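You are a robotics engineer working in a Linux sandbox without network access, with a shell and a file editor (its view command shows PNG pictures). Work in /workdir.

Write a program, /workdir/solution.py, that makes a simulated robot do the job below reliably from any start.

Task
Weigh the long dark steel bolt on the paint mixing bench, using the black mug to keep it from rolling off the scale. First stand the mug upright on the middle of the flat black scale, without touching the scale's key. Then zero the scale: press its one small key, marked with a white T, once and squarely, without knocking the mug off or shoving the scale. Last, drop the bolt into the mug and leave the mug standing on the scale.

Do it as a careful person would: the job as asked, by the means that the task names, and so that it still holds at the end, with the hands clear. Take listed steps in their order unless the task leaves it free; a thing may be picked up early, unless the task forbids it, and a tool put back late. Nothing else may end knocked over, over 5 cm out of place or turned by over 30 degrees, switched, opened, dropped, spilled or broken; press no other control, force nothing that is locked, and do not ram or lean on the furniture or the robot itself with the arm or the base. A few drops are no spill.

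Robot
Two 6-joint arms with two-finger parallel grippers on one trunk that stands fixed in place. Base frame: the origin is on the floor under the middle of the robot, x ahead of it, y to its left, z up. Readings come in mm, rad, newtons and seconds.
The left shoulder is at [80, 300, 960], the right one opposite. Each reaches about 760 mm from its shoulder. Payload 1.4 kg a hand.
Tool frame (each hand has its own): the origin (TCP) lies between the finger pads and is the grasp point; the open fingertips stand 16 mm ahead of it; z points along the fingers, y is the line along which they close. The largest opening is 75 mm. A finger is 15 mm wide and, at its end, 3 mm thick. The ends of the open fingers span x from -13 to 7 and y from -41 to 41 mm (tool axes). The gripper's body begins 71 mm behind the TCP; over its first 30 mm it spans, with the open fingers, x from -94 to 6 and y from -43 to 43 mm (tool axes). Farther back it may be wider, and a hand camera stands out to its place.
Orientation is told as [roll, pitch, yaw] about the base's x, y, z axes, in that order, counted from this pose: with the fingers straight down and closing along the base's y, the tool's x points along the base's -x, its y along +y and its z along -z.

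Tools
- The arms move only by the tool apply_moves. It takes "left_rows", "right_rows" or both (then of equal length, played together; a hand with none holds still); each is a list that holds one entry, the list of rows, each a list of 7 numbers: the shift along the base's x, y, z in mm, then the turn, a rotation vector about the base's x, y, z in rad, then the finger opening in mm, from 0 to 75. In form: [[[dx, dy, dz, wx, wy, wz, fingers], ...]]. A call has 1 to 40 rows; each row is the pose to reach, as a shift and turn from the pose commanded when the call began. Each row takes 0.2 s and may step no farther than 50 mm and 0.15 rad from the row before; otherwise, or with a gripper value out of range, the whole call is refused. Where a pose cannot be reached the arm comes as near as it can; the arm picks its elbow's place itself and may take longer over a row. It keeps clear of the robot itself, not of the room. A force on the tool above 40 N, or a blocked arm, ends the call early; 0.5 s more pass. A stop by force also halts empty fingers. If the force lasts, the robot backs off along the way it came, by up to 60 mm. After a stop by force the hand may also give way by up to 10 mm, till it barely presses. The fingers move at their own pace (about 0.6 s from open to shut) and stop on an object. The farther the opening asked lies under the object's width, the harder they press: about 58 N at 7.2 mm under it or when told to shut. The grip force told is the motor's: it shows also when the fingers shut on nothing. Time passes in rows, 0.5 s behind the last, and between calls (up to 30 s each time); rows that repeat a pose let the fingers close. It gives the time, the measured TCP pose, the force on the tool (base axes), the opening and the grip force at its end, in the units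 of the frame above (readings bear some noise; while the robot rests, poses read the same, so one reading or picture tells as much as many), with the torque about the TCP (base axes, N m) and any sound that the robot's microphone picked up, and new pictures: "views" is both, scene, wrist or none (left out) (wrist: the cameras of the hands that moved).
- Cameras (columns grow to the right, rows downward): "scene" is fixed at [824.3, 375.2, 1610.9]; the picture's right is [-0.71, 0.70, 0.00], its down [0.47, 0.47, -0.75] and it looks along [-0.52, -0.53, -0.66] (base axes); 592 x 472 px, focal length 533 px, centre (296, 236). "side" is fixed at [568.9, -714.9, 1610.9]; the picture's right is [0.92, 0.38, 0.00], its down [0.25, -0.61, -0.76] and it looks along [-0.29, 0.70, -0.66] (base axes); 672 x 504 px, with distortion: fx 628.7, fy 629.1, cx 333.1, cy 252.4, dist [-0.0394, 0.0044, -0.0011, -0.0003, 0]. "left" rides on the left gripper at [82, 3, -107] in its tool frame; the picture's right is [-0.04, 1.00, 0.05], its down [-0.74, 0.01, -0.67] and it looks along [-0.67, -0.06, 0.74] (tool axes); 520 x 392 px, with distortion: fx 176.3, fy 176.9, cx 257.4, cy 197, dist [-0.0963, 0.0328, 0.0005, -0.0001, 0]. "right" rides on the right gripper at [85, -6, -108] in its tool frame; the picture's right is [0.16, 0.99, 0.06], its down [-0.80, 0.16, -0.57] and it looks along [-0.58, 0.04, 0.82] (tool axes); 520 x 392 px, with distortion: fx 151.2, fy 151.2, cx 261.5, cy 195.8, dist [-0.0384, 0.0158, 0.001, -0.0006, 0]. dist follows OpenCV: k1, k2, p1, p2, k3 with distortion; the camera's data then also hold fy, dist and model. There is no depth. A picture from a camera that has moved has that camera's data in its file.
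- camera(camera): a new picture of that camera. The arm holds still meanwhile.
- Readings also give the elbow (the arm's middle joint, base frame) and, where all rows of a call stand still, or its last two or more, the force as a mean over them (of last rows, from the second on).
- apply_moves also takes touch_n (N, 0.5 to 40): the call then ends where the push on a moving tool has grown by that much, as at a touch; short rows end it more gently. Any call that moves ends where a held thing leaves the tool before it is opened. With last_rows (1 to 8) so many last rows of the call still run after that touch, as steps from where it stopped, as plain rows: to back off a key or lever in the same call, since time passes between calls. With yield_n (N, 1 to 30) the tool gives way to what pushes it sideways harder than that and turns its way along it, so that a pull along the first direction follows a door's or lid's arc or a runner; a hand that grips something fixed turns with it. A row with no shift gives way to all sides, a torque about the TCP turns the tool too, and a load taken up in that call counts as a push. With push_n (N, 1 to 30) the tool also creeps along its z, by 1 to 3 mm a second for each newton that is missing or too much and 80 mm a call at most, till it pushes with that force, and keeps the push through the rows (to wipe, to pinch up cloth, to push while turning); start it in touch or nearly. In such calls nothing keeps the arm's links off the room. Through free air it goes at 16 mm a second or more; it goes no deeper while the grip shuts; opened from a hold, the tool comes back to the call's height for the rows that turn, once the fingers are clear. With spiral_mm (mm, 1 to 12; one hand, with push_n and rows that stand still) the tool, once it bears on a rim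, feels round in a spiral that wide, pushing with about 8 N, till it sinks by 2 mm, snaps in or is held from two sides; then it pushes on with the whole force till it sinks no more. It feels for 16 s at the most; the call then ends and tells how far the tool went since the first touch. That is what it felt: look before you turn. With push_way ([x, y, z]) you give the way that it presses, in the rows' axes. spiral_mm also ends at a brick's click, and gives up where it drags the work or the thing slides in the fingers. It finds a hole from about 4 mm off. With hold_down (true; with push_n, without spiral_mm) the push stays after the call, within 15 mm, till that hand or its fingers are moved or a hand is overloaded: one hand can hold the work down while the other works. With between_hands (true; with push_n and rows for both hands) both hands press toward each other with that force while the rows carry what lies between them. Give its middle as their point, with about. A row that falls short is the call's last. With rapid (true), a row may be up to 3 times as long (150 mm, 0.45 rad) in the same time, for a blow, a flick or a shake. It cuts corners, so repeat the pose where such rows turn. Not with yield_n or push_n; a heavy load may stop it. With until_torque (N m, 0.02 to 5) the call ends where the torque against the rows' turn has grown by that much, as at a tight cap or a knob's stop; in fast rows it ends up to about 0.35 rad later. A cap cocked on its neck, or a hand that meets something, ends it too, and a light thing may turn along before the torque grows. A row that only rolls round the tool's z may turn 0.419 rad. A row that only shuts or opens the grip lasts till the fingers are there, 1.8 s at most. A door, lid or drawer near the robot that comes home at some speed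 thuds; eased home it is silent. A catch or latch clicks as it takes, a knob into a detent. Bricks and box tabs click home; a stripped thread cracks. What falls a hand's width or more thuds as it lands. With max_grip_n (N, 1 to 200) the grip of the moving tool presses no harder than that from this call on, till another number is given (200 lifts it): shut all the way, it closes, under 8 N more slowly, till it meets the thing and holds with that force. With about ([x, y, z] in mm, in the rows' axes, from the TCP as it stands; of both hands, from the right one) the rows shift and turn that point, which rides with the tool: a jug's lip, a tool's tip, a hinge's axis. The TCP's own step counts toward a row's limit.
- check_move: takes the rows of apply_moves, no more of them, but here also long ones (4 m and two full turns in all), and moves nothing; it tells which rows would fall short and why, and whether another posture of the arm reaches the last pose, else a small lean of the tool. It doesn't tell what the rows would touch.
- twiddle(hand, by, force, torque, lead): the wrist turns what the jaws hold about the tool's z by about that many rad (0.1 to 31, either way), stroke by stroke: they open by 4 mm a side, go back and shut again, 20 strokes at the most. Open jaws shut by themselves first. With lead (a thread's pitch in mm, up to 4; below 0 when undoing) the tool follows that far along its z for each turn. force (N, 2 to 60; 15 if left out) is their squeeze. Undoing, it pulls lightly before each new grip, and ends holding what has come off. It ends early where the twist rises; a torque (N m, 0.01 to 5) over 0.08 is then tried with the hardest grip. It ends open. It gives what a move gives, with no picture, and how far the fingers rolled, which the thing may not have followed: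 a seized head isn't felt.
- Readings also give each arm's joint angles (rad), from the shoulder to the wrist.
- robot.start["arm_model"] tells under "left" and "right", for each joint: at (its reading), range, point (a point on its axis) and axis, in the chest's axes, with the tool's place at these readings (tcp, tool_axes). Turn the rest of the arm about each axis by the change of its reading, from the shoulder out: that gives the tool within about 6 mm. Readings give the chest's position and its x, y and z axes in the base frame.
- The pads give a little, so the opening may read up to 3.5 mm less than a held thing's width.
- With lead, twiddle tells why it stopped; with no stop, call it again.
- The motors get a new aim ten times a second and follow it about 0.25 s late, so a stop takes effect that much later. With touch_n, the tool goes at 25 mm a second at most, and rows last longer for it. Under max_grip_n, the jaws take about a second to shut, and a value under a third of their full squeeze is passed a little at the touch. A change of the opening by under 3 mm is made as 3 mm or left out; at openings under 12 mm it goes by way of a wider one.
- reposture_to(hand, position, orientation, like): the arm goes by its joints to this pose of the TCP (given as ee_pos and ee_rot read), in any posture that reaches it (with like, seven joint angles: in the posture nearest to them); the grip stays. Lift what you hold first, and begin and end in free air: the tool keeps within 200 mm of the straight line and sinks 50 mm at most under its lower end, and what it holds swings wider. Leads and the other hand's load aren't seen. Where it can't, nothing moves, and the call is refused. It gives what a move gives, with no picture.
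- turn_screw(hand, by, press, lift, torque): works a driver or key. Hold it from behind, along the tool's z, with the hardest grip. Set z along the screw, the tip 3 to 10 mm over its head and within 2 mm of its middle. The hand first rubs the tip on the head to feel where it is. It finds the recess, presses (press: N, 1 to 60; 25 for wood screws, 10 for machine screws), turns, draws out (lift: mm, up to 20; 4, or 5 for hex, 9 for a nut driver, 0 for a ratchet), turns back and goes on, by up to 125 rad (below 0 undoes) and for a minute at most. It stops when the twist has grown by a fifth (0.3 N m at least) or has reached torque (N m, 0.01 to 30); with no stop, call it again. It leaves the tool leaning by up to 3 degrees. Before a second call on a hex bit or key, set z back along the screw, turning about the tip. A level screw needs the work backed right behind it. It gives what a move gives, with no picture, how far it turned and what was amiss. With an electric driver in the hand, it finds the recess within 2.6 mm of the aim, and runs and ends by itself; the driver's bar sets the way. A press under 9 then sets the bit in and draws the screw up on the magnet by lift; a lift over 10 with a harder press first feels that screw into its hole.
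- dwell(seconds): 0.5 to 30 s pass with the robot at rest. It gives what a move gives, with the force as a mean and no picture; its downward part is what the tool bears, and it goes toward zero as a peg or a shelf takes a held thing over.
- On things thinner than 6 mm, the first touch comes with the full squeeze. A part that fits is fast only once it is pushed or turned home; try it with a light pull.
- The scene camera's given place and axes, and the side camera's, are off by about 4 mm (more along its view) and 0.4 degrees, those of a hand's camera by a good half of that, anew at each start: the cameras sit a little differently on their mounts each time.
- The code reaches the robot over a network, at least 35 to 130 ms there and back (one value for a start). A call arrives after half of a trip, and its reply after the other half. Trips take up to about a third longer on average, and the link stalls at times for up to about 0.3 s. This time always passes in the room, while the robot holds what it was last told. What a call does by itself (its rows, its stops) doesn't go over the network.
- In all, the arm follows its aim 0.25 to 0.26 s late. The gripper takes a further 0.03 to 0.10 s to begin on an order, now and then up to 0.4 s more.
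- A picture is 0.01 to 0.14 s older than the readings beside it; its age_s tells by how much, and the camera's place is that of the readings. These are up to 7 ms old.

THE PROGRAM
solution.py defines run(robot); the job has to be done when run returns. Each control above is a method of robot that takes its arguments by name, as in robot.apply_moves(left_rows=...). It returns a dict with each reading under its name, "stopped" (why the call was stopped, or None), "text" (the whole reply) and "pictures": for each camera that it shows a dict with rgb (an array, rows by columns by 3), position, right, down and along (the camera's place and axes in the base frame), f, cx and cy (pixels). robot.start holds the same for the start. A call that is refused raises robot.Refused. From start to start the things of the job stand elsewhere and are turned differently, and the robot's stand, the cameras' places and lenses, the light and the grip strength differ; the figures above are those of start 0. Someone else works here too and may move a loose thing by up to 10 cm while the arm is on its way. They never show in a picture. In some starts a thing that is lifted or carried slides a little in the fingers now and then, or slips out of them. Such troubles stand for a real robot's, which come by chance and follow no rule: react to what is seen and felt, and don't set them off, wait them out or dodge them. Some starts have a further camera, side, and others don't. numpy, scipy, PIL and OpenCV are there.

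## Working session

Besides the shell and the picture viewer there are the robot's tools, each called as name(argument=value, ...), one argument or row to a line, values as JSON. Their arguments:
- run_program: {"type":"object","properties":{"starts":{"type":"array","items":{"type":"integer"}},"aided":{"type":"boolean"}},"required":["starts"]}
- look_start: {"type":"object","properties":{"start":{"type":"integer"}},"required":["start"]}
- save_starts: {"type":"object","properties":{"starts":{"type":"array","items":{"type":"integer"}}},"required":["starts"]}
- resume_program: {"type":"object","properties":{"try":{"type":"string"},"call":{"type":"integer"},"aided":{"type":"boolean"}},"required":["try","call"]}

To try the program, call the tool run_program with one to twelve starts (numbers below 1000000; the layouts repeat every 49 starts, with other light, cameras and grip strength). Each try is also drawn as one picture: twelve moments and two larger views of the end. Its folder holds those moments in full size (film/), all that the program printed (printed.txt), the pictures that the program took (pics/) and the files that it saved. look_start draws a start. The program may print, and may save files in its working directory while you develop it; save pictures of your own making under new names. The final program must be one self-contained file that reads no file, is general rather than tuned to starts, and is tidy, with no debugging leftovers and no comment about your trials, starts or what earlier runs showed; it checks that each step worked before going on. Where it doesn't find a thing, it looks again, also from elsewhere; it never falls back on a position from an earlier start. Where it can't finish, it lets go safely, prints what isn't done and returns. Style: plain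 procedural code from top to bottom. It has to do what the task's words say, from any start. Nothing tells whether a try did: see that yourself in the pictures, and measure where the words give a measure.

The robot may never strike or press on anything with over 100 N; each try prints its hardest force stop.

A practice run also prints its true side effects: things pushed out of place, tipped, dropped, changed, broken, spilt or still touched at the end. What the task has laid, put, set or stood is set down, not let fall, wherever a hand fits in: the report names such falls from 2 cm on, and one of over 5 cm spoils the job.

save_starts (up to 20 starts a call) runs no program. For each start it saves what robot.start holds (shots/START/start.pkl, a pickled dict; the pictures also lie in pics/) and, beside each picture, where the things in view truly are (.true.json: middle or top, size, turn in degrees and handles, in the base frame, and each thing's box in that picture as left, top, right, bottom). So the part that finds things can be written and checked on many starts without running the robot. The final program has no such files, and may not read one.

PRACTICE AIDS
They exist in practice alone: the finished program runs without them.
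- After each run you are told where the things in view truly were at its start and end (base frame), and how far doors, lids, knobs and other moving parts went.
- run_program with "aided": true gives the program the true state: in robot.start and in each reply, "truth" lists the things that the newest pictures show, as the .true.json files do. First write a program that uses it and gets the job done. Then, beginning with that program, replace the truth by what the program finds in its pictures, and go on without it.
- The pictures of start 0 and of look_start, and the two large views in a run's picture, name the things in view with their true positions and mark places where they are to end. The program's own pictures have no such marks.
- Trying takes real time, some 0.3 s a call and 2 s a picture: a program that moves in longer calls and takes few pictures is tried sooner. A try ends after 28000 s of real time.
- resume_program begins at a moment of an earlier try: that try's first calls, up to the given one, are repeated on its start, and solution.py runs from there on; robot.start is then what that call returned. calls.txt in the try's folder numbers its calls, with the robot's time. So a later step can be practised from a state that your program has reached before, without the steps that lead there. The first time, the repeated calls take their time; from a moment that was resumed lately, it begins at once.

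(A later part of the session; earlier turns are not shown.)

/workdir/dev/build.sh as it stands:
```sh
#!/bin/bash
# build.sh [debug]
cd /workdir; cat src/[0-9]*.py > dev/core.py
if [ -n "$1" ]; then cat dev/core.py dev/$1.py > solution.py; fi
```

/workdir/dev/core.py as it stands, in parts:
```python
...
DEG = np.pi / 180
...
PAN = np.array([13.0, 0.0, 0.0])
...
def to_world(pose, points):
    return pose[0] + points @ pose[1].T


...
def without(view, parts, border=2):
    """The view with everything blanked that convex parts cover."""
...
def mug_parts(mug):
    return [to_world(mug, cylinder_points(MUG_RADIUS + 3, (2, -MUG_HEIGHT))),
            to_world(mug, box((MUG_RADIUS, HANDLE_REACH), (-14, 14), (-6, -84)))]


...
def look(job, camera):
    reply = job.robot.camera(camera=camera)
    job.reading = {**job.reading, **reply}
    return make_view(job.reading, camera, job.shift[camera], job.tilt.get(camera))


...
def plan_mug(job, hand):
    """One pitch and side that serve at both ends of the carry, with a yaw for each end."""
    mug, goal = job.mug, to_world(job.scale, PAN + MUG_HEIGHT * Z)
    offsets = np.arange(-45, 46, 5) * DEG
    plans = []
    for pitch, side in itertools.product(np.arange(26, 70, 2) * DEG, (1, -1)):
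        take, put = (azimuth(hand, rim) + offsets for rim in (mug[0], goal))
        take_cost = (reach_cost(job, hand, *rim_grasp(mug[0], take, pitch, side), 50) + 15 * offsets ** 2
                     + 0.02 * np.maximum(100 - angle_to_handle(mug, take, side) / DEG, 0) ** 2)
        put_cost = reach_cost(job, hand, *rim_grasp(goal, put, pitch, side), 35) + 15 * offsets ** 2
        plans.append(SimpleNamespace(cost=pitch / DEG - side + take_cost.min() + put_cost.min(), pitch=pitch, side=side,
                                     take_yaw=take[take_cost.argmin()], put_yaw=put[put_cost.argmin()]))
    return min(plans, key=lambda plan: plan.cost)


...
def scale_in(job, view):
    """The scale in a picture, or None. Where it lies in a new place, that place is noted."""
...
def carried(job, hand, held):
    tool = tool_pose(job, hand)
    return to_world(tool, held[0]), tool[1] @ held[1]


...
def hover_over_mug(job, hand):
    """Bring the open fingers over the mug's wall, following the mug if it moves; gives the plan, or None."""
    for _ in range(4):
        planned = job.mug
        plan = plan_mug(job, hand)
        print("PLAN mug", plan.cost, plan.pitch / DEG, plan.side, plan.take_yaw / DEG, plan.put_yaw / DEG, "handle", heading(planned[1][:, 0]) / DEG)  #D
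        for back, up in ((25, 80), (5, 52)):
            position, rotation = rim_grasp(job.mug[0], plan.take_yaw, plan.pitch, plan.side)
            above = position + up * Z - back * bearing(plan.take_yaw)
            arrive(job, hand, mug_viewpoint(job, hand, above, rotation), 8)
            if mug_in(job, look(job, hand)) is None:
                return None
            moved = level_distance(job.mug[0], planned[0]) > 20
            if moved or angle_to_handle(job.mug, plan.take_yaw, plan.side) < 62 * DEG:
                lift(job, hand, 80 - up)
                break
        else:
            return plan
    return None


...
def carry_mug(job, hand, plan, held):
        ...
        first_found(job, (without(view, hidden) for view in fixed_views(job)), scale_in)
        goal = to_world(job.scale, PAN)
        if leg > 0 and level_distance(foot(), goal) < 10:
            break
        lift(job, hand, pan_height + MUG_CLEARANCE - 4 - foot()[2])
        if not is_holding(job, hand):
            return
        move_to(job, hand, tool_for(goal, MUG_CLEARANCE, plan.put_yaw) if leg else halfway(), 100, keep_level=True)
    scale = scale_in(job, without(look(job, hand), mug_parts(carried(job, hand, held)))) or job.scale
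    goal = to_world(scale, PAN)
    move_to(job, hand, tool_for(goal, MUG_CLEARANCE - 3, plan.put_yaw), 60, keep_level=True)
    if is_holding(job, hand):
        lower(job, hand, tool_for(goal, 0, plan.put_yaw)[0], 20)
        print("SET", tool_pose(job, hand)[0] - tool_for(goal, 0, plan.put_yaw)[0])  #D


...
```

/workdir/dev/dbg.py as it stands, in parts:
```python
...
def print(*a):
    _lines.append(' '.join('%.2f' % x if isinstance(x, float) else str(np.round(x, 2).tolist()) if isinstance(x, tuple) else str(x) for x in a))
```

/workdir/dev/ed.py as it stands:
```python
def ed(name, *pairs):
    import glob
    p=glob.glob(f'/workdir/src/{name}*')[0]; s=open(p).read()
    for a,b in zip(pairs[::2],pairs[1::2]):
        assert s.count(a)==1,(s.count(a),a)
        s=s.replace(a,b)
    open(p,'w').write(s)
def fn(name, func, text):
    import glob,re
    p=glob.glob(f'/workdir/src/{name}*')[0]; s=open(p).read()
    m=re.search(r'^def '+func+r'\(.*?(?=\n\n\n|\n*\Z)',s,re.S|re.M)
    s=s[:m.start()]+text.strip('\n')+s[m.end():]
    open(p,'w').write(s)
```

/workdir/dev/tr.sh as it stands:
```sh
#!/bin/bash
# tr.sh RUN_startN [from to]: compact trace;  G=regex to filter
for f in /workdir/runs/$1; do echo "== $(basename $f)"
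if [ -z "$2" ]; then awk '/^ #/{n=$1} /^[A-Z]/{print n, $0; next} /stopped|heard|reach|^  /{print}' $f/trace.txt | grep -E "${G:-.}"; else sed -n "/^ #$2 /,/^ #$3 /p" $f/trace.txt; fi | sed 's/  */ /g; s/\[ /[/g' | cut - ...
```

run_program(
  starts=[43,92,141,190],
  aided=true,
)

```text
start 43: the program ran to its end; ended at 176 s after 135 calls; force stops 0; side effects: none; picture: runs/023_start43/film.png
truly, at the start (base frame, mm): mug middle [576.0, -117.0, 935.0], turned 71.0 degrees; kitchen scale pan top [709.0, 109.0, 906.0], turned -93.0 degrees; kitchen scale tare button middle [602.0, 59.0, 907.0], slid to -0.0 (shut 0.0, open 2.0); twelve mm long bolt middle [591.0, 275.0, 896.0], turned -113.0 degrees; stirring stick middle [624.0, -480.0, 892.0], turned -81.0 degrees; spray gun cup middle [612.0, 514.0, 945.0], turned -105.0 degrees; mixing bench right drawer middle [696.0, -307.0, 748.0], slid to 0.0 (shut 0.0, open 336.0); kitchen scale middle [691.0, 110.0, 897.0], turned -93.0 degrees; mixing bench middle drawer middle [724.0, 316.0, 748.0], slid to 0.0 (shut 0.0, open 336.0); spray gun cup middle [751.0, 508.0, 945.0], turned -106.0 degrees; engine enamel tin middle [628.0, 658.0, 937.0], turned -106.0 degrees
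truly, at the end (base frame, mm): mug middle [718.0, 111.0, 953.0], turned 74.0 degrees; kitchen scale pan top [709.0, 109.0, 906.0], turned -93.0 degrees; kitchen scale tare button middle [602.0, 59.0, 907.0], slid to -0.0 (shut 0.0, open 2.0); twelve mm long bolt middle [714.0, 94.0, 920.0], turned -101.0 degrees; spray gun cup middle [612.0, 514.0, 945.0], turned -105.0 degrees; stirring stick middle [624.0, -480.0, 892.0], turned -81.0 degrees
truly, parts that move: kitchen scale tare button slides from 0 (shut) to 2 (open) mm: -0 at the start, -0 to 2 on the way, -0 at the end; mixing bench right drawer slides from 0 (shut) to 336 (open) mm: 0 at the start, 0 to 0 on the way, 0 at the end; mixing bench middle drawer slides from 0 (shut) to 336 (open) mm: 0 at the start, 0 to 0 on the way, 0 at the end; gun washer start button slides from 0 (shut) to 4 (open) mm: -0 at the start, -0 to -0 on the way, -0 at the end

start 92: the program ran to its end; ended at 220 s after 162 calls; force stops 0; side effects: none; picture: runs/023_start92/film.png
truly, at the start (base frame, mm): mug middle [576.0, -117.0, 935.0], turned 71.0 degrees; kitchen scale pan top [709.0, 109.0, 906.0], turned -93.0 degrees; kitchen scale tare button middle [602.0, 59.0, 907.0], slid to -0.0 (shut 0.0, open 2.0); twelve mm long bolt middle [591.0, 275.0, 896.0], turned -113.0 degrees; stirring stick middle [624.0, -480.0, 892.0], turned -81.0 degrees; spray gun cup middle [612.0, 514.0, 945.0], turned -105.0 degrees; mixing bench right drawer middle [696.0, -307.0, 748.0], slid to 0.0 (shut 0.0, open 336.0); kitchen scale middle [691.0, 110.0, 897.0], turned -93.0 degrees; mixing bench middle drawer middle [724.0, 316.0, 748.0], slid to 0.0 (shut 0.0, open 336.0); spray gun cup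 middle [751.0, 508.0, 945.0], turned -106.0 degrees; engine enamel tin middle [628.0, 658.0, 937.0], turned -106.0 degrees
truly, at the end (base frame, mm): mug middle [709.0, 114.0, 953.0], turned 81.0 degrees; kitchen scale pan top [709.0, 109.0, 906.0], turned -93.0 degrees; kitchen scale tare button middle [602.0, 59.0, 907.0], slid to -0.0 (shut 0.0, open 2.0); twelve mm long bolt middle [711.0, 81.0, 945.0], turned 151.0 degrees; spray gun cup middle [612.0, 514.0, 945.0], turned -105.0 degrees; stirring stick middle [624.0, -480.0, 892.0], turned -81.0 degrees; engine enamel tin middle [628.0, 658.0, 937.0], turned -106.0 degrees
truly, parts that move: kitchen scale tare button slides from 0 (shut) to 2 (open) mm: -0 at the start, -0 to 1.5 on the way, -0 at the end; mixing bench right drawer slides from 0 (shut) to 336 (open) mm: 0 at the start, 0 to 0 on the way, 0 at the end; mixing bench middle drawer slides from 0 (shut) to 336 (open) mm: 0 at the start, 0 to 0 on the way, 0 at the end; gun washer start button slides from 0 (shut) to 4 (open) mm: -0 at the start, -0 to -0 on the way, -0 at the end

start 141: the program ran to its end; ended at 176 s after 137 calls; force stops 0; side effects: none; picture: runs/023_start141/film.png
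truly, at the start (base frame, mm): mug middle [576.0, -117.0, 935.0], turned 71.0 degrees; kitchen scale pan top [709.0, 109.0, 906.0], turned -93.0 degrees; kitchen scale tare button middle [602.0, 59.0, 907.0], slid to -0.0 (shut 0.0, open 2.0); twelve mm long bolt middle [591.0, 275.0, 896.0], turned -113.0 degrees; stirring stick middle [624.0, -480.0, 892.0], turned -81.0 degrees; spray gun cup middle [612.0, 514.0, 945.0], turned -105.0 degrees; mixing bench right drawer middle [696.0, -307.0, 748.0], slid to 0.0 (shut 0.0, open 336.0); kitchen scale middle [691.0, 110.0, 897.0], turned -93.0 degrees; mixing bench middle drawer middle [724.0, 316.0, 748.0], slid to 0.0 (shut 0.0, open 336.0); spray gun cup middle [751.0, 508.0, 945.0], turned -106.0 degrees; engine enamel tin middle [628.0, 658.0, 937.0], turned -106.0 degrees
truly, at the end (base frame, mm): mug middle [715.0, 115.0, 953.0], turned 81.0 degrees; kitchen scale pan top [709.0, 109.0, 906.0], turned -93.0 degrees; kitchen scale tare button middle [602.0, 59.0, 907.0], slid to -0.0 (shut 0.0, open 2.0); twelve mm long bolt middle [713.0, 96.0, 920.0], turned -100.0 degrees; spray gun cup middle [612.0, 514.0, 945.0], turned -105.0 degrees; stirring stick middle [624.0, -480.0, 892.0], turned -81.0 degrees; engine enamel tin middle [628.0, 658.0, 937.0], turned -106.0 degrees
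truly, parts that move: kitchen scale tare button slides from 0 (shut) to 2 (open) mm: -0 at the start, -0 to 2 on the way, -0 at the end; mixing bench right drawer slides from 0 (shut) to 336 (open) mm: 0 at the start, 0 to 0 on the way, 0 at the end; mixing bench middle drawer slides from 0 (shut) to 336 (open) mm: 0 at the start, 0 to 0 on the way, 0 at the end; gun washer start button slides from 0 (shut) to 4 (open) mm: -0 at the start, -0 to -0 on the way, -0 at the end

start 190: the program ran to its end; ended at 192 s after 131 calls; force stops 0; side effects: none; picture: runs/023_start190/film.png
truly, at the start (base frame, mm): mug middle [576.0, -117.0, 935.0], turned 71.0 degrees; kitchen scale pan top [709.0, 109.0, 906.0], turned -93.0 degrees; kitchen scale tare button middle [602.0, 59.0, 907.0], slid to -0.0 (shut 0.0, open 2.0); twelve mm long bolt middle [591.0, 275.0, 896.0], turned -113.0 degrees; stirring stick middle [624.0, -480.0, 892.0], turned -81.0 degrees; spray gun cup middle [612.0, 514.0, 945.0], turned -105.0 degrees; mixing bench right drawer middle [696.0, -307.0, 748.0], slid to 0.0 (shut 0.0, open 336.0); kitchen scale middle [691.0, 110.0, 897.0], turned -93.0 degrees; mixing bench middle drawer middle [724.0, 316.0, 748.0], slid to 0.0 (shut 0.0, open 336.0); spray gun cup middle [751.0, 508.0, 945.0], turned -106.0 degrees; engine enamel tin middle [628.0, 658.0, 937.0], turned -106.0 degrees
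truly, at the end (base frame, mm): mug middle [710.0, 115.0, 953.0], turned 87.0 degrees; kitchen scale pan top [709.0, 109.0, 906.0], turned -93.0 degrees; kitchen scale tare button middle [602.0, 59.0, 907.0], slid to -0.0 (shut 0.0, open 2.0); twelve mm long bolt middle [710.0, 98.0, 920.0], turned -112.0 degrees; spray gun cup middle [612.0, 514.0, 945.0], turned -105.0 degrees; stirring stick middle [624.0, -480.0, 892.0], turned -81.0 degrees; engine enamel tin middle [628.0, 658.0, 937.0], turned -106.0 degrees
truly, parts that move: kitchen scale tare button slides from 0 (shut) to 2 (open) mm: -0 at the start, -0 to 1.4 on the way, -0 at the end; mixing bench right drawer slides from 0 (shut) to 336 (open) mm: 0 at the start, 0 to 0 on the way, 0 at the end; mixing bench middle drawer slides from 0 (shut) to 336 (open) mm: 0 at the start, 0 to 0 on the way, 0 at the end; gun washer start button slides from 0 (shut) to 4 (open) mm: -0 at the start, -0 to -0 on the way, -0 at the end
```

```bash
cd /workdir && W=150 dev/tr.sh '022_start43'
```

```text
== 022_start43awk: fatal: cannot open file `/workdir/runs/022_start43/trace.txt' for reading: No such file or directory
```

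```bash
cd /workdir && W=130 dev/tr.sh '023_start43'; G='PLAN|HELD|SET|CENTRED|PRESS|KEY|IN |DIGITS|GRIP|CAL|SCALE left' W=130 dev/tr.sh '023_start[19]*'
```

```text
== 023_start43
#5 SCALE NEW [693.9 113.7 898. ] -3.04
#11 SCALE scene [-0. 0. -0.] [-0. 0. 0.] [0.81, 1.0] [0.81, 1.0]
#11 CAL left [9.1 1.9 -11.1] [-3.2 3.3 -1.3]
#15 SCALE scene [-0.1 -0. -0. ] [-0. 0. 0.] [0.81, 1.0] [0.81, 1.0]
#15 CAL right [-6.8 -3.6 -4.5] [-0.9 -0.4 0. ]
#16 MUG scene [572.6 -127.4 975. ] [-0. 0.] [0.77]
#19 MUG left [572.8 -133.6 978.6] [-0.4 -0.1] [0.97, 0.97]
#19 PLAN mug 67.59 66.00 -1 -45.22 -21.12 handle 70.00
#21 MUG left [575.2 -127.1 982.9] [-0.4 -0.7] [0.87, 0.82]
#23 MUG left [576.8 -122.2 985.5] [-1.7 0.3] [0.8, 0.81]
#30 HELD [573.7 -123.2 984.7] [-1.1 0.4] [0.89, 0.89] [-2.2 32.1 -8.9]
#34 HELD [574.5 -122. 1024.8] [1.5 0.2] [0.85, 0.84] [-4.4 33.5 -2.2]
#35 SCALE scene [-0.1 -0. -0. ] [-0. 0. -0.] [0.82, 0.97] [0.82, 0.97]
#37 HELD [673.9 -3.5 1016.4] [-4.3 5.8] [0.94, 0.36] [-3.3 34.2 1.3]
#38 SCALE scene None None [0.6, 0.29] [0.6, 0.29]
#39 SCALE side [-0. -0.2 -0. ] [0. -0. 0.6] [0.85, 0.96] [0.85, 0.96]
#41 HELD [697.1 116.6 1007.8] [-5.8 4.3] [0.87, 0.87] [-3.5 34.9 1.1]
#42 SCALE scene [-0. 1.1 -0. ] [-0. 0. 0.3] [0.73, 0.74] [0.73, 0.74]
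#43 SCALE left None None [0.28, 0.13] [0.28, 0.13]
#51 SET [2.1 0.1 5.5]
#57 MUG left [705.5 102.6 1000.5] [0.2 0.1] [0.88, -0.01]
#57 SCALE left [1.3 3.4 0.6] [0.2 0. 0.2] [0.91, 0.81] [0.91, 0.81]
#57 CENTRED [-2. -14. 7.]
#57 PLAN press left 39.36 [-13.5 0. -39. ]
#59 SCALE left [-0.4 3.2 0.5] [-0.4 -0. -0.2] [0.97, 0.71] [0.97, 0.71]
#61 SCALE left [0.6 2.8 0.2] [-0.3 0.1 -0.3] [0.92, 0.84] [0.92, 0.84]
#63 KEY [-0.2 -0.9 -0. ] [1.5 0.2 0. ]
 #69 t95 l 1 cmd [-0. 0. -2.5] got [0.2 -0.4 -1.6] at [596.8 54.6 932. ] F [4.1 -2.8 2.6] g 0.00 0.00 heard:click
#69 PRESS True [0.9 -1. 1.3]
#73 SCALE left [1. 4. -0.1] [-0.4 0.3 -0.2] [0.91, 0.78] [0.91, 0.78]
#73 DIGITS left 1
#77 BOLT scene [594. 277.8 888.3] 155.91
#78 BOLT side [595.3 279.9 888.3] 158.47
#84 CUPS [750. 510. 21.4] [615. 520. 19.5]
#86 BOLT left [594.5 283. 888.3] 155.12
#86 PLAN bolt left -0.24 [180. 30. 0. -16.]
#88 BOLT left [605.5 294.3 888.3] 151.93
#90 BOLT left [604.6 293.1 888.3] 151.71
#92 BOLT left [600.8 289.3 888.3] 155.88
#101 DOWN [1.3 -0.8 1.8]
#103 DEEP [3.1 0.8 1.6]
#105 GRIP 9.00
#108 PLAN release [-17. 0. -70.] -35.30
#111 MUG left [713.1 105.1 1000.3] [-0. -1.2] [0.88, 0.88]
#111 PLAN release [-16.6 0. -70. ] -35.30
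#113 MUG left [714. 108.1 1001.2] [-0.2 -1. ] [0.83, 0.83]
#123 IN [-0.4 0.1 -0.2]
#132 SCALE left [0.9 1.9 0.3] [0.2 -0.1 0. ] [0.89, 0.86] [0.89, 0.86]
#132 DIGITS left 2
#134 MUG left [714.6 97.5 993.2] [-0.1 -0.7] [0.87, 0.87]
#134 SCALE left [-1.3 1.8 -3. ] [0.1 0.2 -0.1] [0.91, 0.81] [0.91, 0.81]
#134 CENTRED [9.9 -16.8 3.3]
#134 Done: the bolt is in the mug on the zeroed scale.
== 023_start141
#5 SCALE NEW [692.2 110.2 898. ] -2.85
#11 SCALE scene [-0. 0.1 -0. ] [-0. 0. -0.] [0.93, 1.0] [0.93, 1.0]
#11 CAL left [3.3 -0.9 -14. ] [-3.3 2.7 -1.8]
#15 SCALE scene [-0. 0.1 -0. ] [-0. 0. -0.] [0.93, 1.0] [0.93, 1.0]
#15 CAL right [-3.5 -10.3 -3. ] [-1.2 -0.2 -0.5]
#19 PLAN mug 69.56 68.00 -1 -45.65 -21.45 handle 65.00
#31 HELD [570.4 -127.8 985.3] [-1.4 0.7] [0.84, 0.84] [-2.1 34.8 -8.8]
#35 HELD [574.1 -132.1 1025.7] [3.2 -1.8] [0.84, 0.31] [-4.2 34.4 3. ]
#36 SCALE scene None None [0.37, 0.15] [0.37, 0.15]
#37 SCALE side [0. -0.1 -0. ] [-0. 0. -0.] [0.92, 1.0] [0.92, 1.0]
#39 HELD [674.6 -10.3 1024.4] [0.7 1. ] [0.8, 0.81] [-5.3 34.6 3.9]
#40 SCALE scene None None [0.21, 0.1] [0.2, 0.11]
#41 SCALE side None None [0.44, 0.28] [0.45, 0.28]
#43 HELD [704.6 107.3 1007.1] [0.8 0.6] [0.81, 0.81] [-4.7 34.5 3.9]
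#44 SCALE scene [0.1 -0. -0. ] [-0. 0. -0.1] [0.91, 0.74] [0.91, 0.74]
#45 SCALE left None None [0.28, 0.12] [0.28, 0.12]
#55 SET [2. -0.4 0.2]
#61 SCALE left [2.6 3.4 0.3] [-0. -0.2 0.2] [0.91, 0.8] [0.91, 0.8]
#61 CENTRED [1.5 -10.9 4.7]
#61 PLAN press left 40.33 [-23.9 0. -39. ]
#63 SCALE left [2.8 3.3 4.1] [-0.5 -0.6 -0.2] [0.96, 0.56] [0.96, 0.56]
#65 SCALE left [4.7 2.1 2.7] [-0.1 -0.9 -0.2] [0.9, 0.87] [0.9, 0.87]
#67 KEY [0.2 -1. 0. ] [-1.2 0. 0. ]
#72 PRESS True [0.7 -0. 0.7]
#76 SCALE left [3.2 2.3 2.4] [-0.2 -0.8 -0.1] [0.88, 0.84] [0.88, 0.84]
#76 DIGITS left 1
#89 PLAN bolt left 2.37 [180. 30. 0. -16.]
#108 GRIP 9.00
#110 PLAN release [-17. 0. -70.] -35.30
#113 PLAN release [-16.8 0. -70. ] -35.30
#125 IN [-0.2 0.5 -1.6]
#134 SCALE left [1.9 0.7 0.7] [0.2 -0.1 -0.1] [0.9, 0.85] [0.9, 0.85]
#134 DIGITS left 2
#136 SCALE left [1.8 1.2 1.4] [0. -0.4 -0. ] [0.91, 0.81] [0.91, 0.81]
#136 CENTRED [6.1 -11.2 4. ]
== 023_start190
#5 SCALE NEW [692.3 105.3 898. ] -2.80
#11 SCALE scene [-0. 0.1 -0. ] [0. -0. 0.] [0.85, 1.0] [0.85, 1.0]
#11 CAL left [5.2 -6.3 -11.8] [-3. 2.6 -1.8]
#15 SCALE scene [0. 0.1 0. ] [0. -0. -0.] [0.86, 1.0] [0.86, 1.0]
#15 CAL right [-7.9 -6.9 -5.7] [-0.7 -0.4 -0.4]
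#19 PLAN mug 69.33 68.00 -1 -45.96 -16.84 handle 60.00
#29 HELD [572.8 -133.2 985.3] [-1.3 1.2] [0.86, 0.86] [-2.4 35. -8.5]
#33 HELD [573.9 -134.7 1024. ] [2. 1.4] [0.81, 0.36] [-3.2 34. 0.6]
#34 SCALE scene [0. 0.1 0. ] [0. -0. -0.] [0.86, 1.0] [0.86, 1.0]
#36 HELD [674.6 -15.3 1021.8] [-1.5 2.9] [0.86, 0.88] [-4.1 34.5 1. ]
#37 SCALE scene [-0. 0.1 0. ] [0. -0. -0.] [0.85, 0.96] [0.85, 0.96]
#39 HELD [700.6 106.5 1008.6] [-1.7 1.9] [0.82, 0.82] [-3. 34.6 1. ]
#40 SCALE scene [-0. 0.1 0. ] [0. -0. 0.] [0.93, 0.92] [0.93, 0.92]
#41 SCALE left None None [0.33, 0.13] [0.28, 0.14]
#51 SET [1.2 -0.1 0.7]
#57 SCALE left [2.6 2.5 0.6] [0.1 -0.1 -0. ] [0.9, 0.79] [0.9, 0.79]
#57 CENTRED [1.5 -9.8 3.8]
#57 PLAN press left 39.62 [-24.3 0. -39. ]
#59 SCALE left [2.9 2.2 2.8] [-0.2 -0.5 -0.5] [0.98, 0.54] [0.98, 0.54]
#61 SCALE left [3.8 1.9 2.4] [-0.2 -0.8 -0.2] [0.9, 0.87] [0.9, 0.87]
#63 KEY [0.4 -0.9 -0. ] [0.1 0.6 0. ]
#67 PRESS True [0.7 -0.4 3.4]
#71 SCALE left [3.5 3.2 1.7] [-0.2 -0.7 -0.2] [0.9, 0.87] [0.9, 0.87]
#71 DIGITS left 1
#87 PLAN bolt left 1.24 [180. 30. 0. -16.]
#105 GRIP 8.40
#108 PLAN release [-17.3 0. -70. ] -35.30
#111 PLAN release [-17.3 0. -70. ] -35.30
#119 IN [-0.1 -0.4 1.4]
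#128 SCALE left [2.4 2.5 1.5] [0.2 -0.1 0.1] [0.91, 0.83] [0.91, 0.83]
#128 DIGITS left 2
#130 SCALE left [2.8 2.6 1.4] [0.1 -0.2 -0.1] [0.91, 0.79] [0.91, 0.79]
#130 CENTRED [5. -11. 3.5]
== 023_start92
#5 SCALE NEW [688.9 110.2 898. ] -3.40
#11 SCALE scene [-0. 0. -0.] [-0. 0. -0.] [0.92, 1.0] [0.92, 1.0]
#11 CAL left [0.4 -0.9 -12.9] [-2.8 2.8 -1.1]
#15 SCALE scene [-0. 0.1 -0. ] [-0. 0. -0.] [0.92, 1.0] [0.92, 1.0]
#15 CAL right [-11.9 -1.6 -8.4] [-0.4 -0.7 0.1]
#19 PLAN mug 69.23 68.00 -1 -45.90 -21.53 handle 70.00
#31 HELD [569. -127.1 985.1] [-1.3 0.3] [0.93, 0.93] [-1.1 36. -5. ]
#35 HELD [573.8 -128.9 1024.2] [4.8 0.4] [0.9, 0.28] [0.5 37.7 7.9]
#36 SCALE scene [-1.5 -0.4 -0. ] [-0. 0. 0.6] [0.78, 0.32] [0.78, 0.32]
#38 HELD [672.5 -8. 1024.1] [1.8 3.8] [0.92, 0.9] [0.5 37.8 8.5]
#39 SCALE scene None None [0.41, 0.2] [0.41, 0.2]
#40 SCALE side [-0.1 -0.1 -0. ] [0. -0. 1.] [0.82, 0.97] [0.82, 0.97]
#42 HELD [702. 112.2 1011. ] [1.5 2.9] [0.9, 0.9] [0.5 37.8 8.3]
#43 SCALE scene [0.1 0.4 -0. ] [-0. 0. 0.1] [0.92, 0.78] [0.92, 0.78]
#44 SCALE left None None [0.0, 0.06] [0.0, 0.06]
#54 SET [1.8 -0.2 -0.8]
#60 SCALE left [2.6 3.3 0. ] [0.1 -0.4 0.1] [0.91, 0.79] [0.91, 0.79]
#60 CENTRED [1.9 -14. 3.7]
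#60 PLAN press left 39.86 [-23.9 0. -39. ]
#62 SCALE left None None [0.62, 0.26] [0.62, 0.26]
#64 SCALE left [4.5 2.2 2.4] [0. -0.7 -0.3] [0.91, 0.86] [0.91, 0.86]
#66 KEY [-0.3 -1. -0. ] [-0.3 1.2 0. ]
#69 PRESS True [0.8 -1.1 2.4]
#73 SCALE left [5.5 5.9 2.9] [0. -0.8 0.1] [0.91, 0.85] [0.91, 0.85]
#73 DIGITS left 1
#86 PLAN bolt left 1.90 [180. 30. 0. -16.]
#103 GRIP 9.00
#106 PLAN release [-17.3 0. -70. ] -35.30
#113 SCALE left [1.5 2.8 0.9] [0.2 -0.1 0. ] [0.92, 0.86] [0.92, 0.86]
#113 DIGITS left 1
#118 PLAN bolt left 10.39 [180. 35. 10. -8.]
#137 GRIP 8.70
#140 PLAN release [-17.3 0. -70. ] -28.09
#143 PLAN release [-17. 0. -70.] -28.09
#151 IN [-0.6 -0.4 -0.8]
#159 SCALE left [1.1 2.7 1.5] [0.3 -0.2 -0.1] [0.92, 0.87] [0.92, 0.87]
#159 DIGITS left 2
#161 SCALE left [1.4 1.7 0.6] [0.2 -0.2 -0.1] [0.91, 0.81] [0.91, 0.81]
#161 CENTRED [5.7 -15.3 1.7]
```

View /workdir/runs/023_start43/film.png

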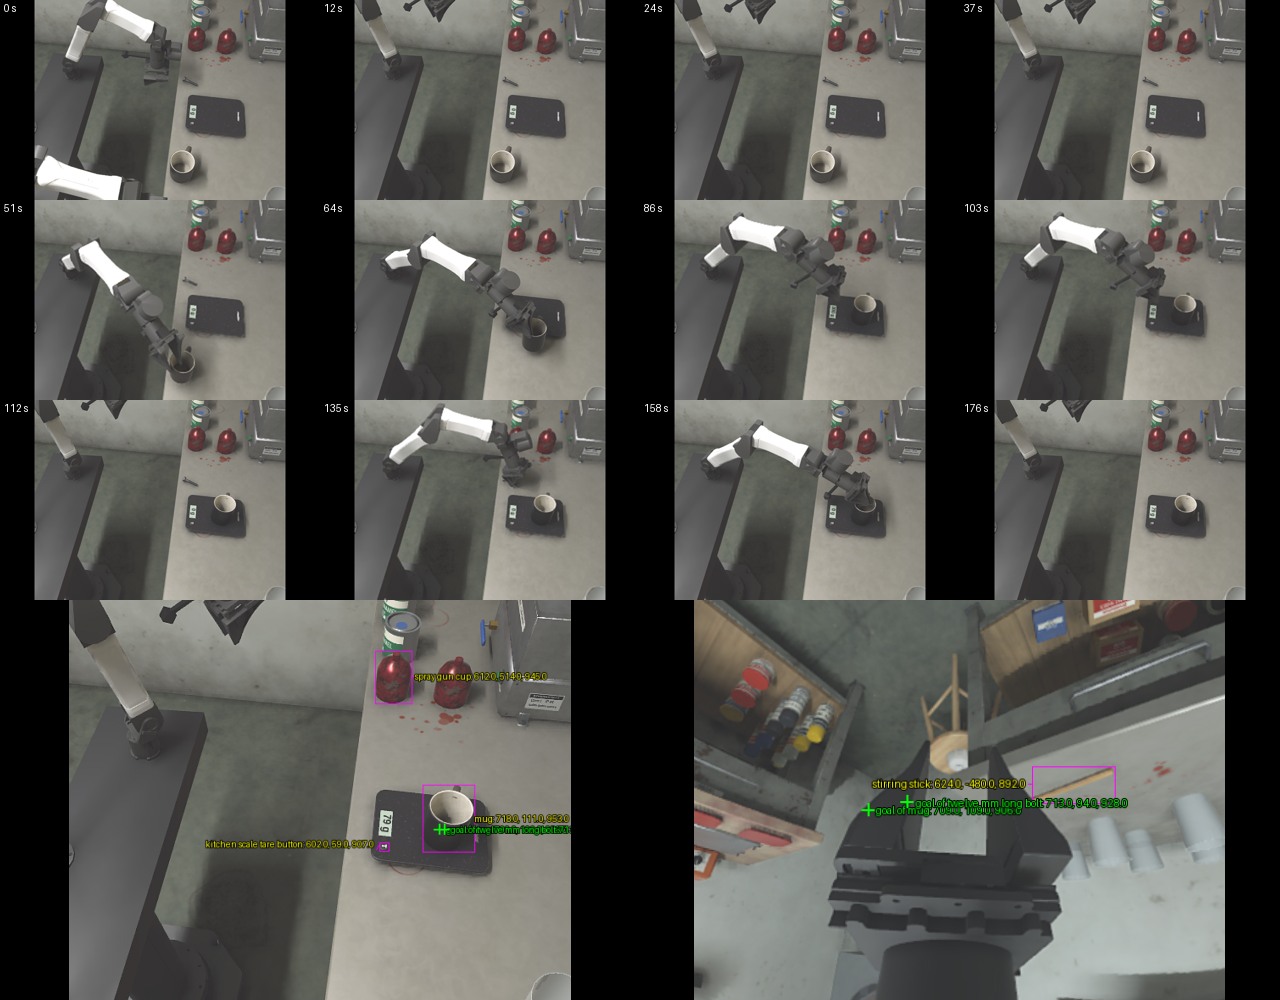

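```bash
cd /workdir/dev && python - <<'E'
import glob,re,numpy as np
np.set_printoptions(suppress=True,precision=1,linewidth=200)
def vec(l):
    m=re.search(r'\[([^\]]*)\]',l); return np.array(m.group(1).split(),float)
R=[]
for f in sorted(glob.glob('../runs/0[12]*/trace.txt')):
    L=[l for l in open(f) if l[0].isupper()]
    try:
        i=next(k for k,l in enumerate(L) if l.startswith('SET'))
        p=max(k for k in range(i) if L[k].startswith('PLAN mug'))
        pitch=float(L[p].split()[3]); d=vec(L[p+2])-vec(L[p-1])
        sc=L[i-1]; seen='None' not in sc
        c=vec(next(l for l in L[i:] if l.startswith('CENTRED')))
        if not seen or pitch>52: print(f.split('/')[2],pitch,'drift',d[:2],'scale',vec(sc)[:2] if seen else None,'centred',c[:2])
        if seen: R.append([*d[:2],*vec(sc)[:2],*c[:2]])
    except Exception as e: pass
R=np.array(R); R=R[np.abs(R).max(1)<30]; print(len(R),R.mean(0),R.std(0),(R[:,:2]-R[:,2:4]).std(0))
E
```

```text
010_start11 44.0 drift [ 3.8 -3.2] scale None centred [2.6 1.8]
010_start13 32.0 drift [ 1.8 -4.5] scale None centred [-1.2  4.4]
010_start14 36.0 drift [ 2.4 -4.6] scale None centred [3.6 4.4]
010_start21 48.0 drift [0.4 2.6] scale None centred [9.7 2.4]
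010_start22 38.0 drift [ 0.7 -3.5] scale None centred [3.5 3. ]
011_start13 32.0 drift [ 1.3 -5. ] scale None centred [-2.7  6.2]
011_start21 48.0 drift [2.1 0.3] scale None centred [ 6.9 -0.5]
012_start11 44.0 drift [ 3.1 -2.5] scale None centred [24.7  5.5]
012_start13 32.0 drift [-5.1 -2.1] scale None centred [-3.5  6.1]
012_start20 34.0 drift [ 2.3 -1. ] scale None centred [0.1 4.4]
012_start21 48.0 drift [-1.4  3. ] scale None centred [ 8.  -0.1]
013_start1 58.0 drift [ 3.9 -2. ] scale None centred [5.2 1.7]
013_start14 36.0 drift [-8.9  4.4] scale None centred [ 4.2 13.8]
013_start22 38.0 drift [ 2.3 -2.9] scale None centred [ 2.3 -2.3]
013_start3 34.0 drift [-12.2 -14.7] scale None centred [0.1 1.1]
013_start5 50.0 drift [ 0. -4.] scale None centred [6.5 4.2]
014_start25 42.0 drift [ 1.2 -4.5] scale None centred [3.5 0.4]
014_start26 52.0 drift [-0.4  1.6] scale None centred [13.2 -0.7]
015_start17 56.0 drift [-2.2 -5. ] scale None centred [2.5 8.9]
015_start25 42.0 drift [ 1.3 -5.1] scale None centred [2.8 1.3]
017_start496 32.0 drift [-0.5 -1.3] scale None centred [ 4.3 -0.3]
017_start497 30.0 drift [-0.3 -3.1] scale None centred [ 8.7 11.1]
017_start499 62.0 drift [-0.5 -3.6] scale None centred [-2.   1.8]
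017_start509 42.0 drift [-0.4 -1.7] scale None centred [ 3.3 -1.3]
017_start517 30.0 drift [0.6 0.8] scale None centred [ -9.3 -21.9]
017_start520 52.0 drift [ -2.1 -10.9] scale None centred [3.5 7.6]
017_start526 26.0 drift [ 0.1 -2.9] scale None centred [2.  6.2]
018_start1005 42.0 drift [ 0.1 -4.2] scale None centred [ 5.9 -1.3]
018_start1017 62.0 drift [ 2.7 -3.6] scale None centred [7.7 3. ]
018_start497 30.0 drift [-0.9 -3.4] scale None centred [7.5 9.6]
018_start527 62.0 drift [ 4.6 -2.9] scale None centred [3.6 5.6]
019_start4901 58.0 drift [ 3.2 -2.8] scale [-1.   3.1] centred [7.  6.9]
019_start4905 48.0 drift [ 0.  -3.7] scale None centred [3.5 4. ]
019_start4915 26.0 drift [-0.3 -0.4] scale None centred [2.5 0.2]
019_start4920 34.0 drift [1.5 1.2] scale None centred [8.1 3.3]
019_start4921 48.0 drift [ 2.5 -1. ] scale None centred [1.5 1.7]
019_start4922 56.0 drift [-2.6  1.5] scale None centred [5.6 4.5]
023_start141 68.0 drift [-0.2 10.4] scale None centred [  1.5 -10.9]
023_start190 68.0 drift [-0.4 12. ] scale None centred [ 1.5 -9.8]
023_start43 66.0 drift [ 4.  11.4] scale None centred [ -2. -14.]
023_start92 68.0 drift [ 0.9 10.4] scale None centred [  1.9 -14. ]
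29 [ 1.2 -1.5 -1.7 -0.   0.2  1.8] [3.  2.2 2.2 2.7 2.5 2.7] [3.8 3.8]
```

```bash
cd /workdir/dev && python - <<'E'
from ed import *
ed('45',
'''        plans.append(SimpleNamespace(cost=pitch / DEG - side + take_cost.min() + put_cost.min(), pitch=pitch, side=side,
''','''        cost = pitch / DEG + 2 * max(pitch / DEG - 60, 0) - side + take_cost.min() + put_cost.min()
        plans.append(SimpleNamespace(cost=cost, pitch=pitch, side=side,
''')
ed('50',
'''        else:
            return plan
''','''        else:
            # In the gripping posture the readings are off in another way; the mug's seeming shift tells how.
            plan.drift = np.clip(job.mug[0] - planned[0], -12, 12)
            return plan
''',
'''    scale = scale_in(job, without(look(job, hand), mug_parts(carried(job, hand, held)))) or job.scale
    goal = to_world(scale, PAN)
''','''    scale = scale_in(job, without(look(job, hand), mug_parts(carried(job, hand, held))))
    goal = to_world(scale, PAN) if scale else to_world(job.scale, PAN) + plan.drift
''')
E
cat > ends.py <<'E'
from common import *
import sys,re
E
cat sum.py | head -30; cd .. && dev/build.sh dbg; python -c "print([ (n,n%49) for n in (239,288,337,386,435,241,290,233,282,205,254,213)])"
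```

```text
from logs import *
import sys
for d in runs(sys.argv[1]):
    t=open(d+'/trace.txt').read().split('\n'); g=lambda k:[l for l in t if l.startswith(k)]
    f=lambda k,j=0:' '.join(str(vecs(l)[j].round().astype(int).tolist()).replace(' ','') for l in g(k))
    print(d.split('start')[1],'mug',[int(float(l.split()[3])) for l in g('PLAN mug')],'set',f('SET'),'ctr',f('CENTRED'),'prs',f('PLAN press'),f('PRESS'),'blt',f('PLAN bolt'),f('DOWN'),[l.split()[1] for l in g('GRIP')],'in',f('IN '),
      'dig',''.join(l.split()[2][0] for l in g('DIGITS')),'none',[l.split()[0]+l.split()[1][:2] for l in t if 'None None' in l],
      [l.split()[0]+(re.search(r'heard:.*|stopped.{40}|out of reach',l).group(0)[-22:]) for l in t if re.search('heard|stopped|out of reach',l)],t[-2][:4] if 0 else (g('Done')+g('Not')+g('CRASH'))[0][:8])
[(239, 43), (288, 43), (337, 43), (386, 43), (435, 43), (241, 45), (290, 45), (233, 37), (282, 37), (205, 9), (254, 9), (213, 17)]
```

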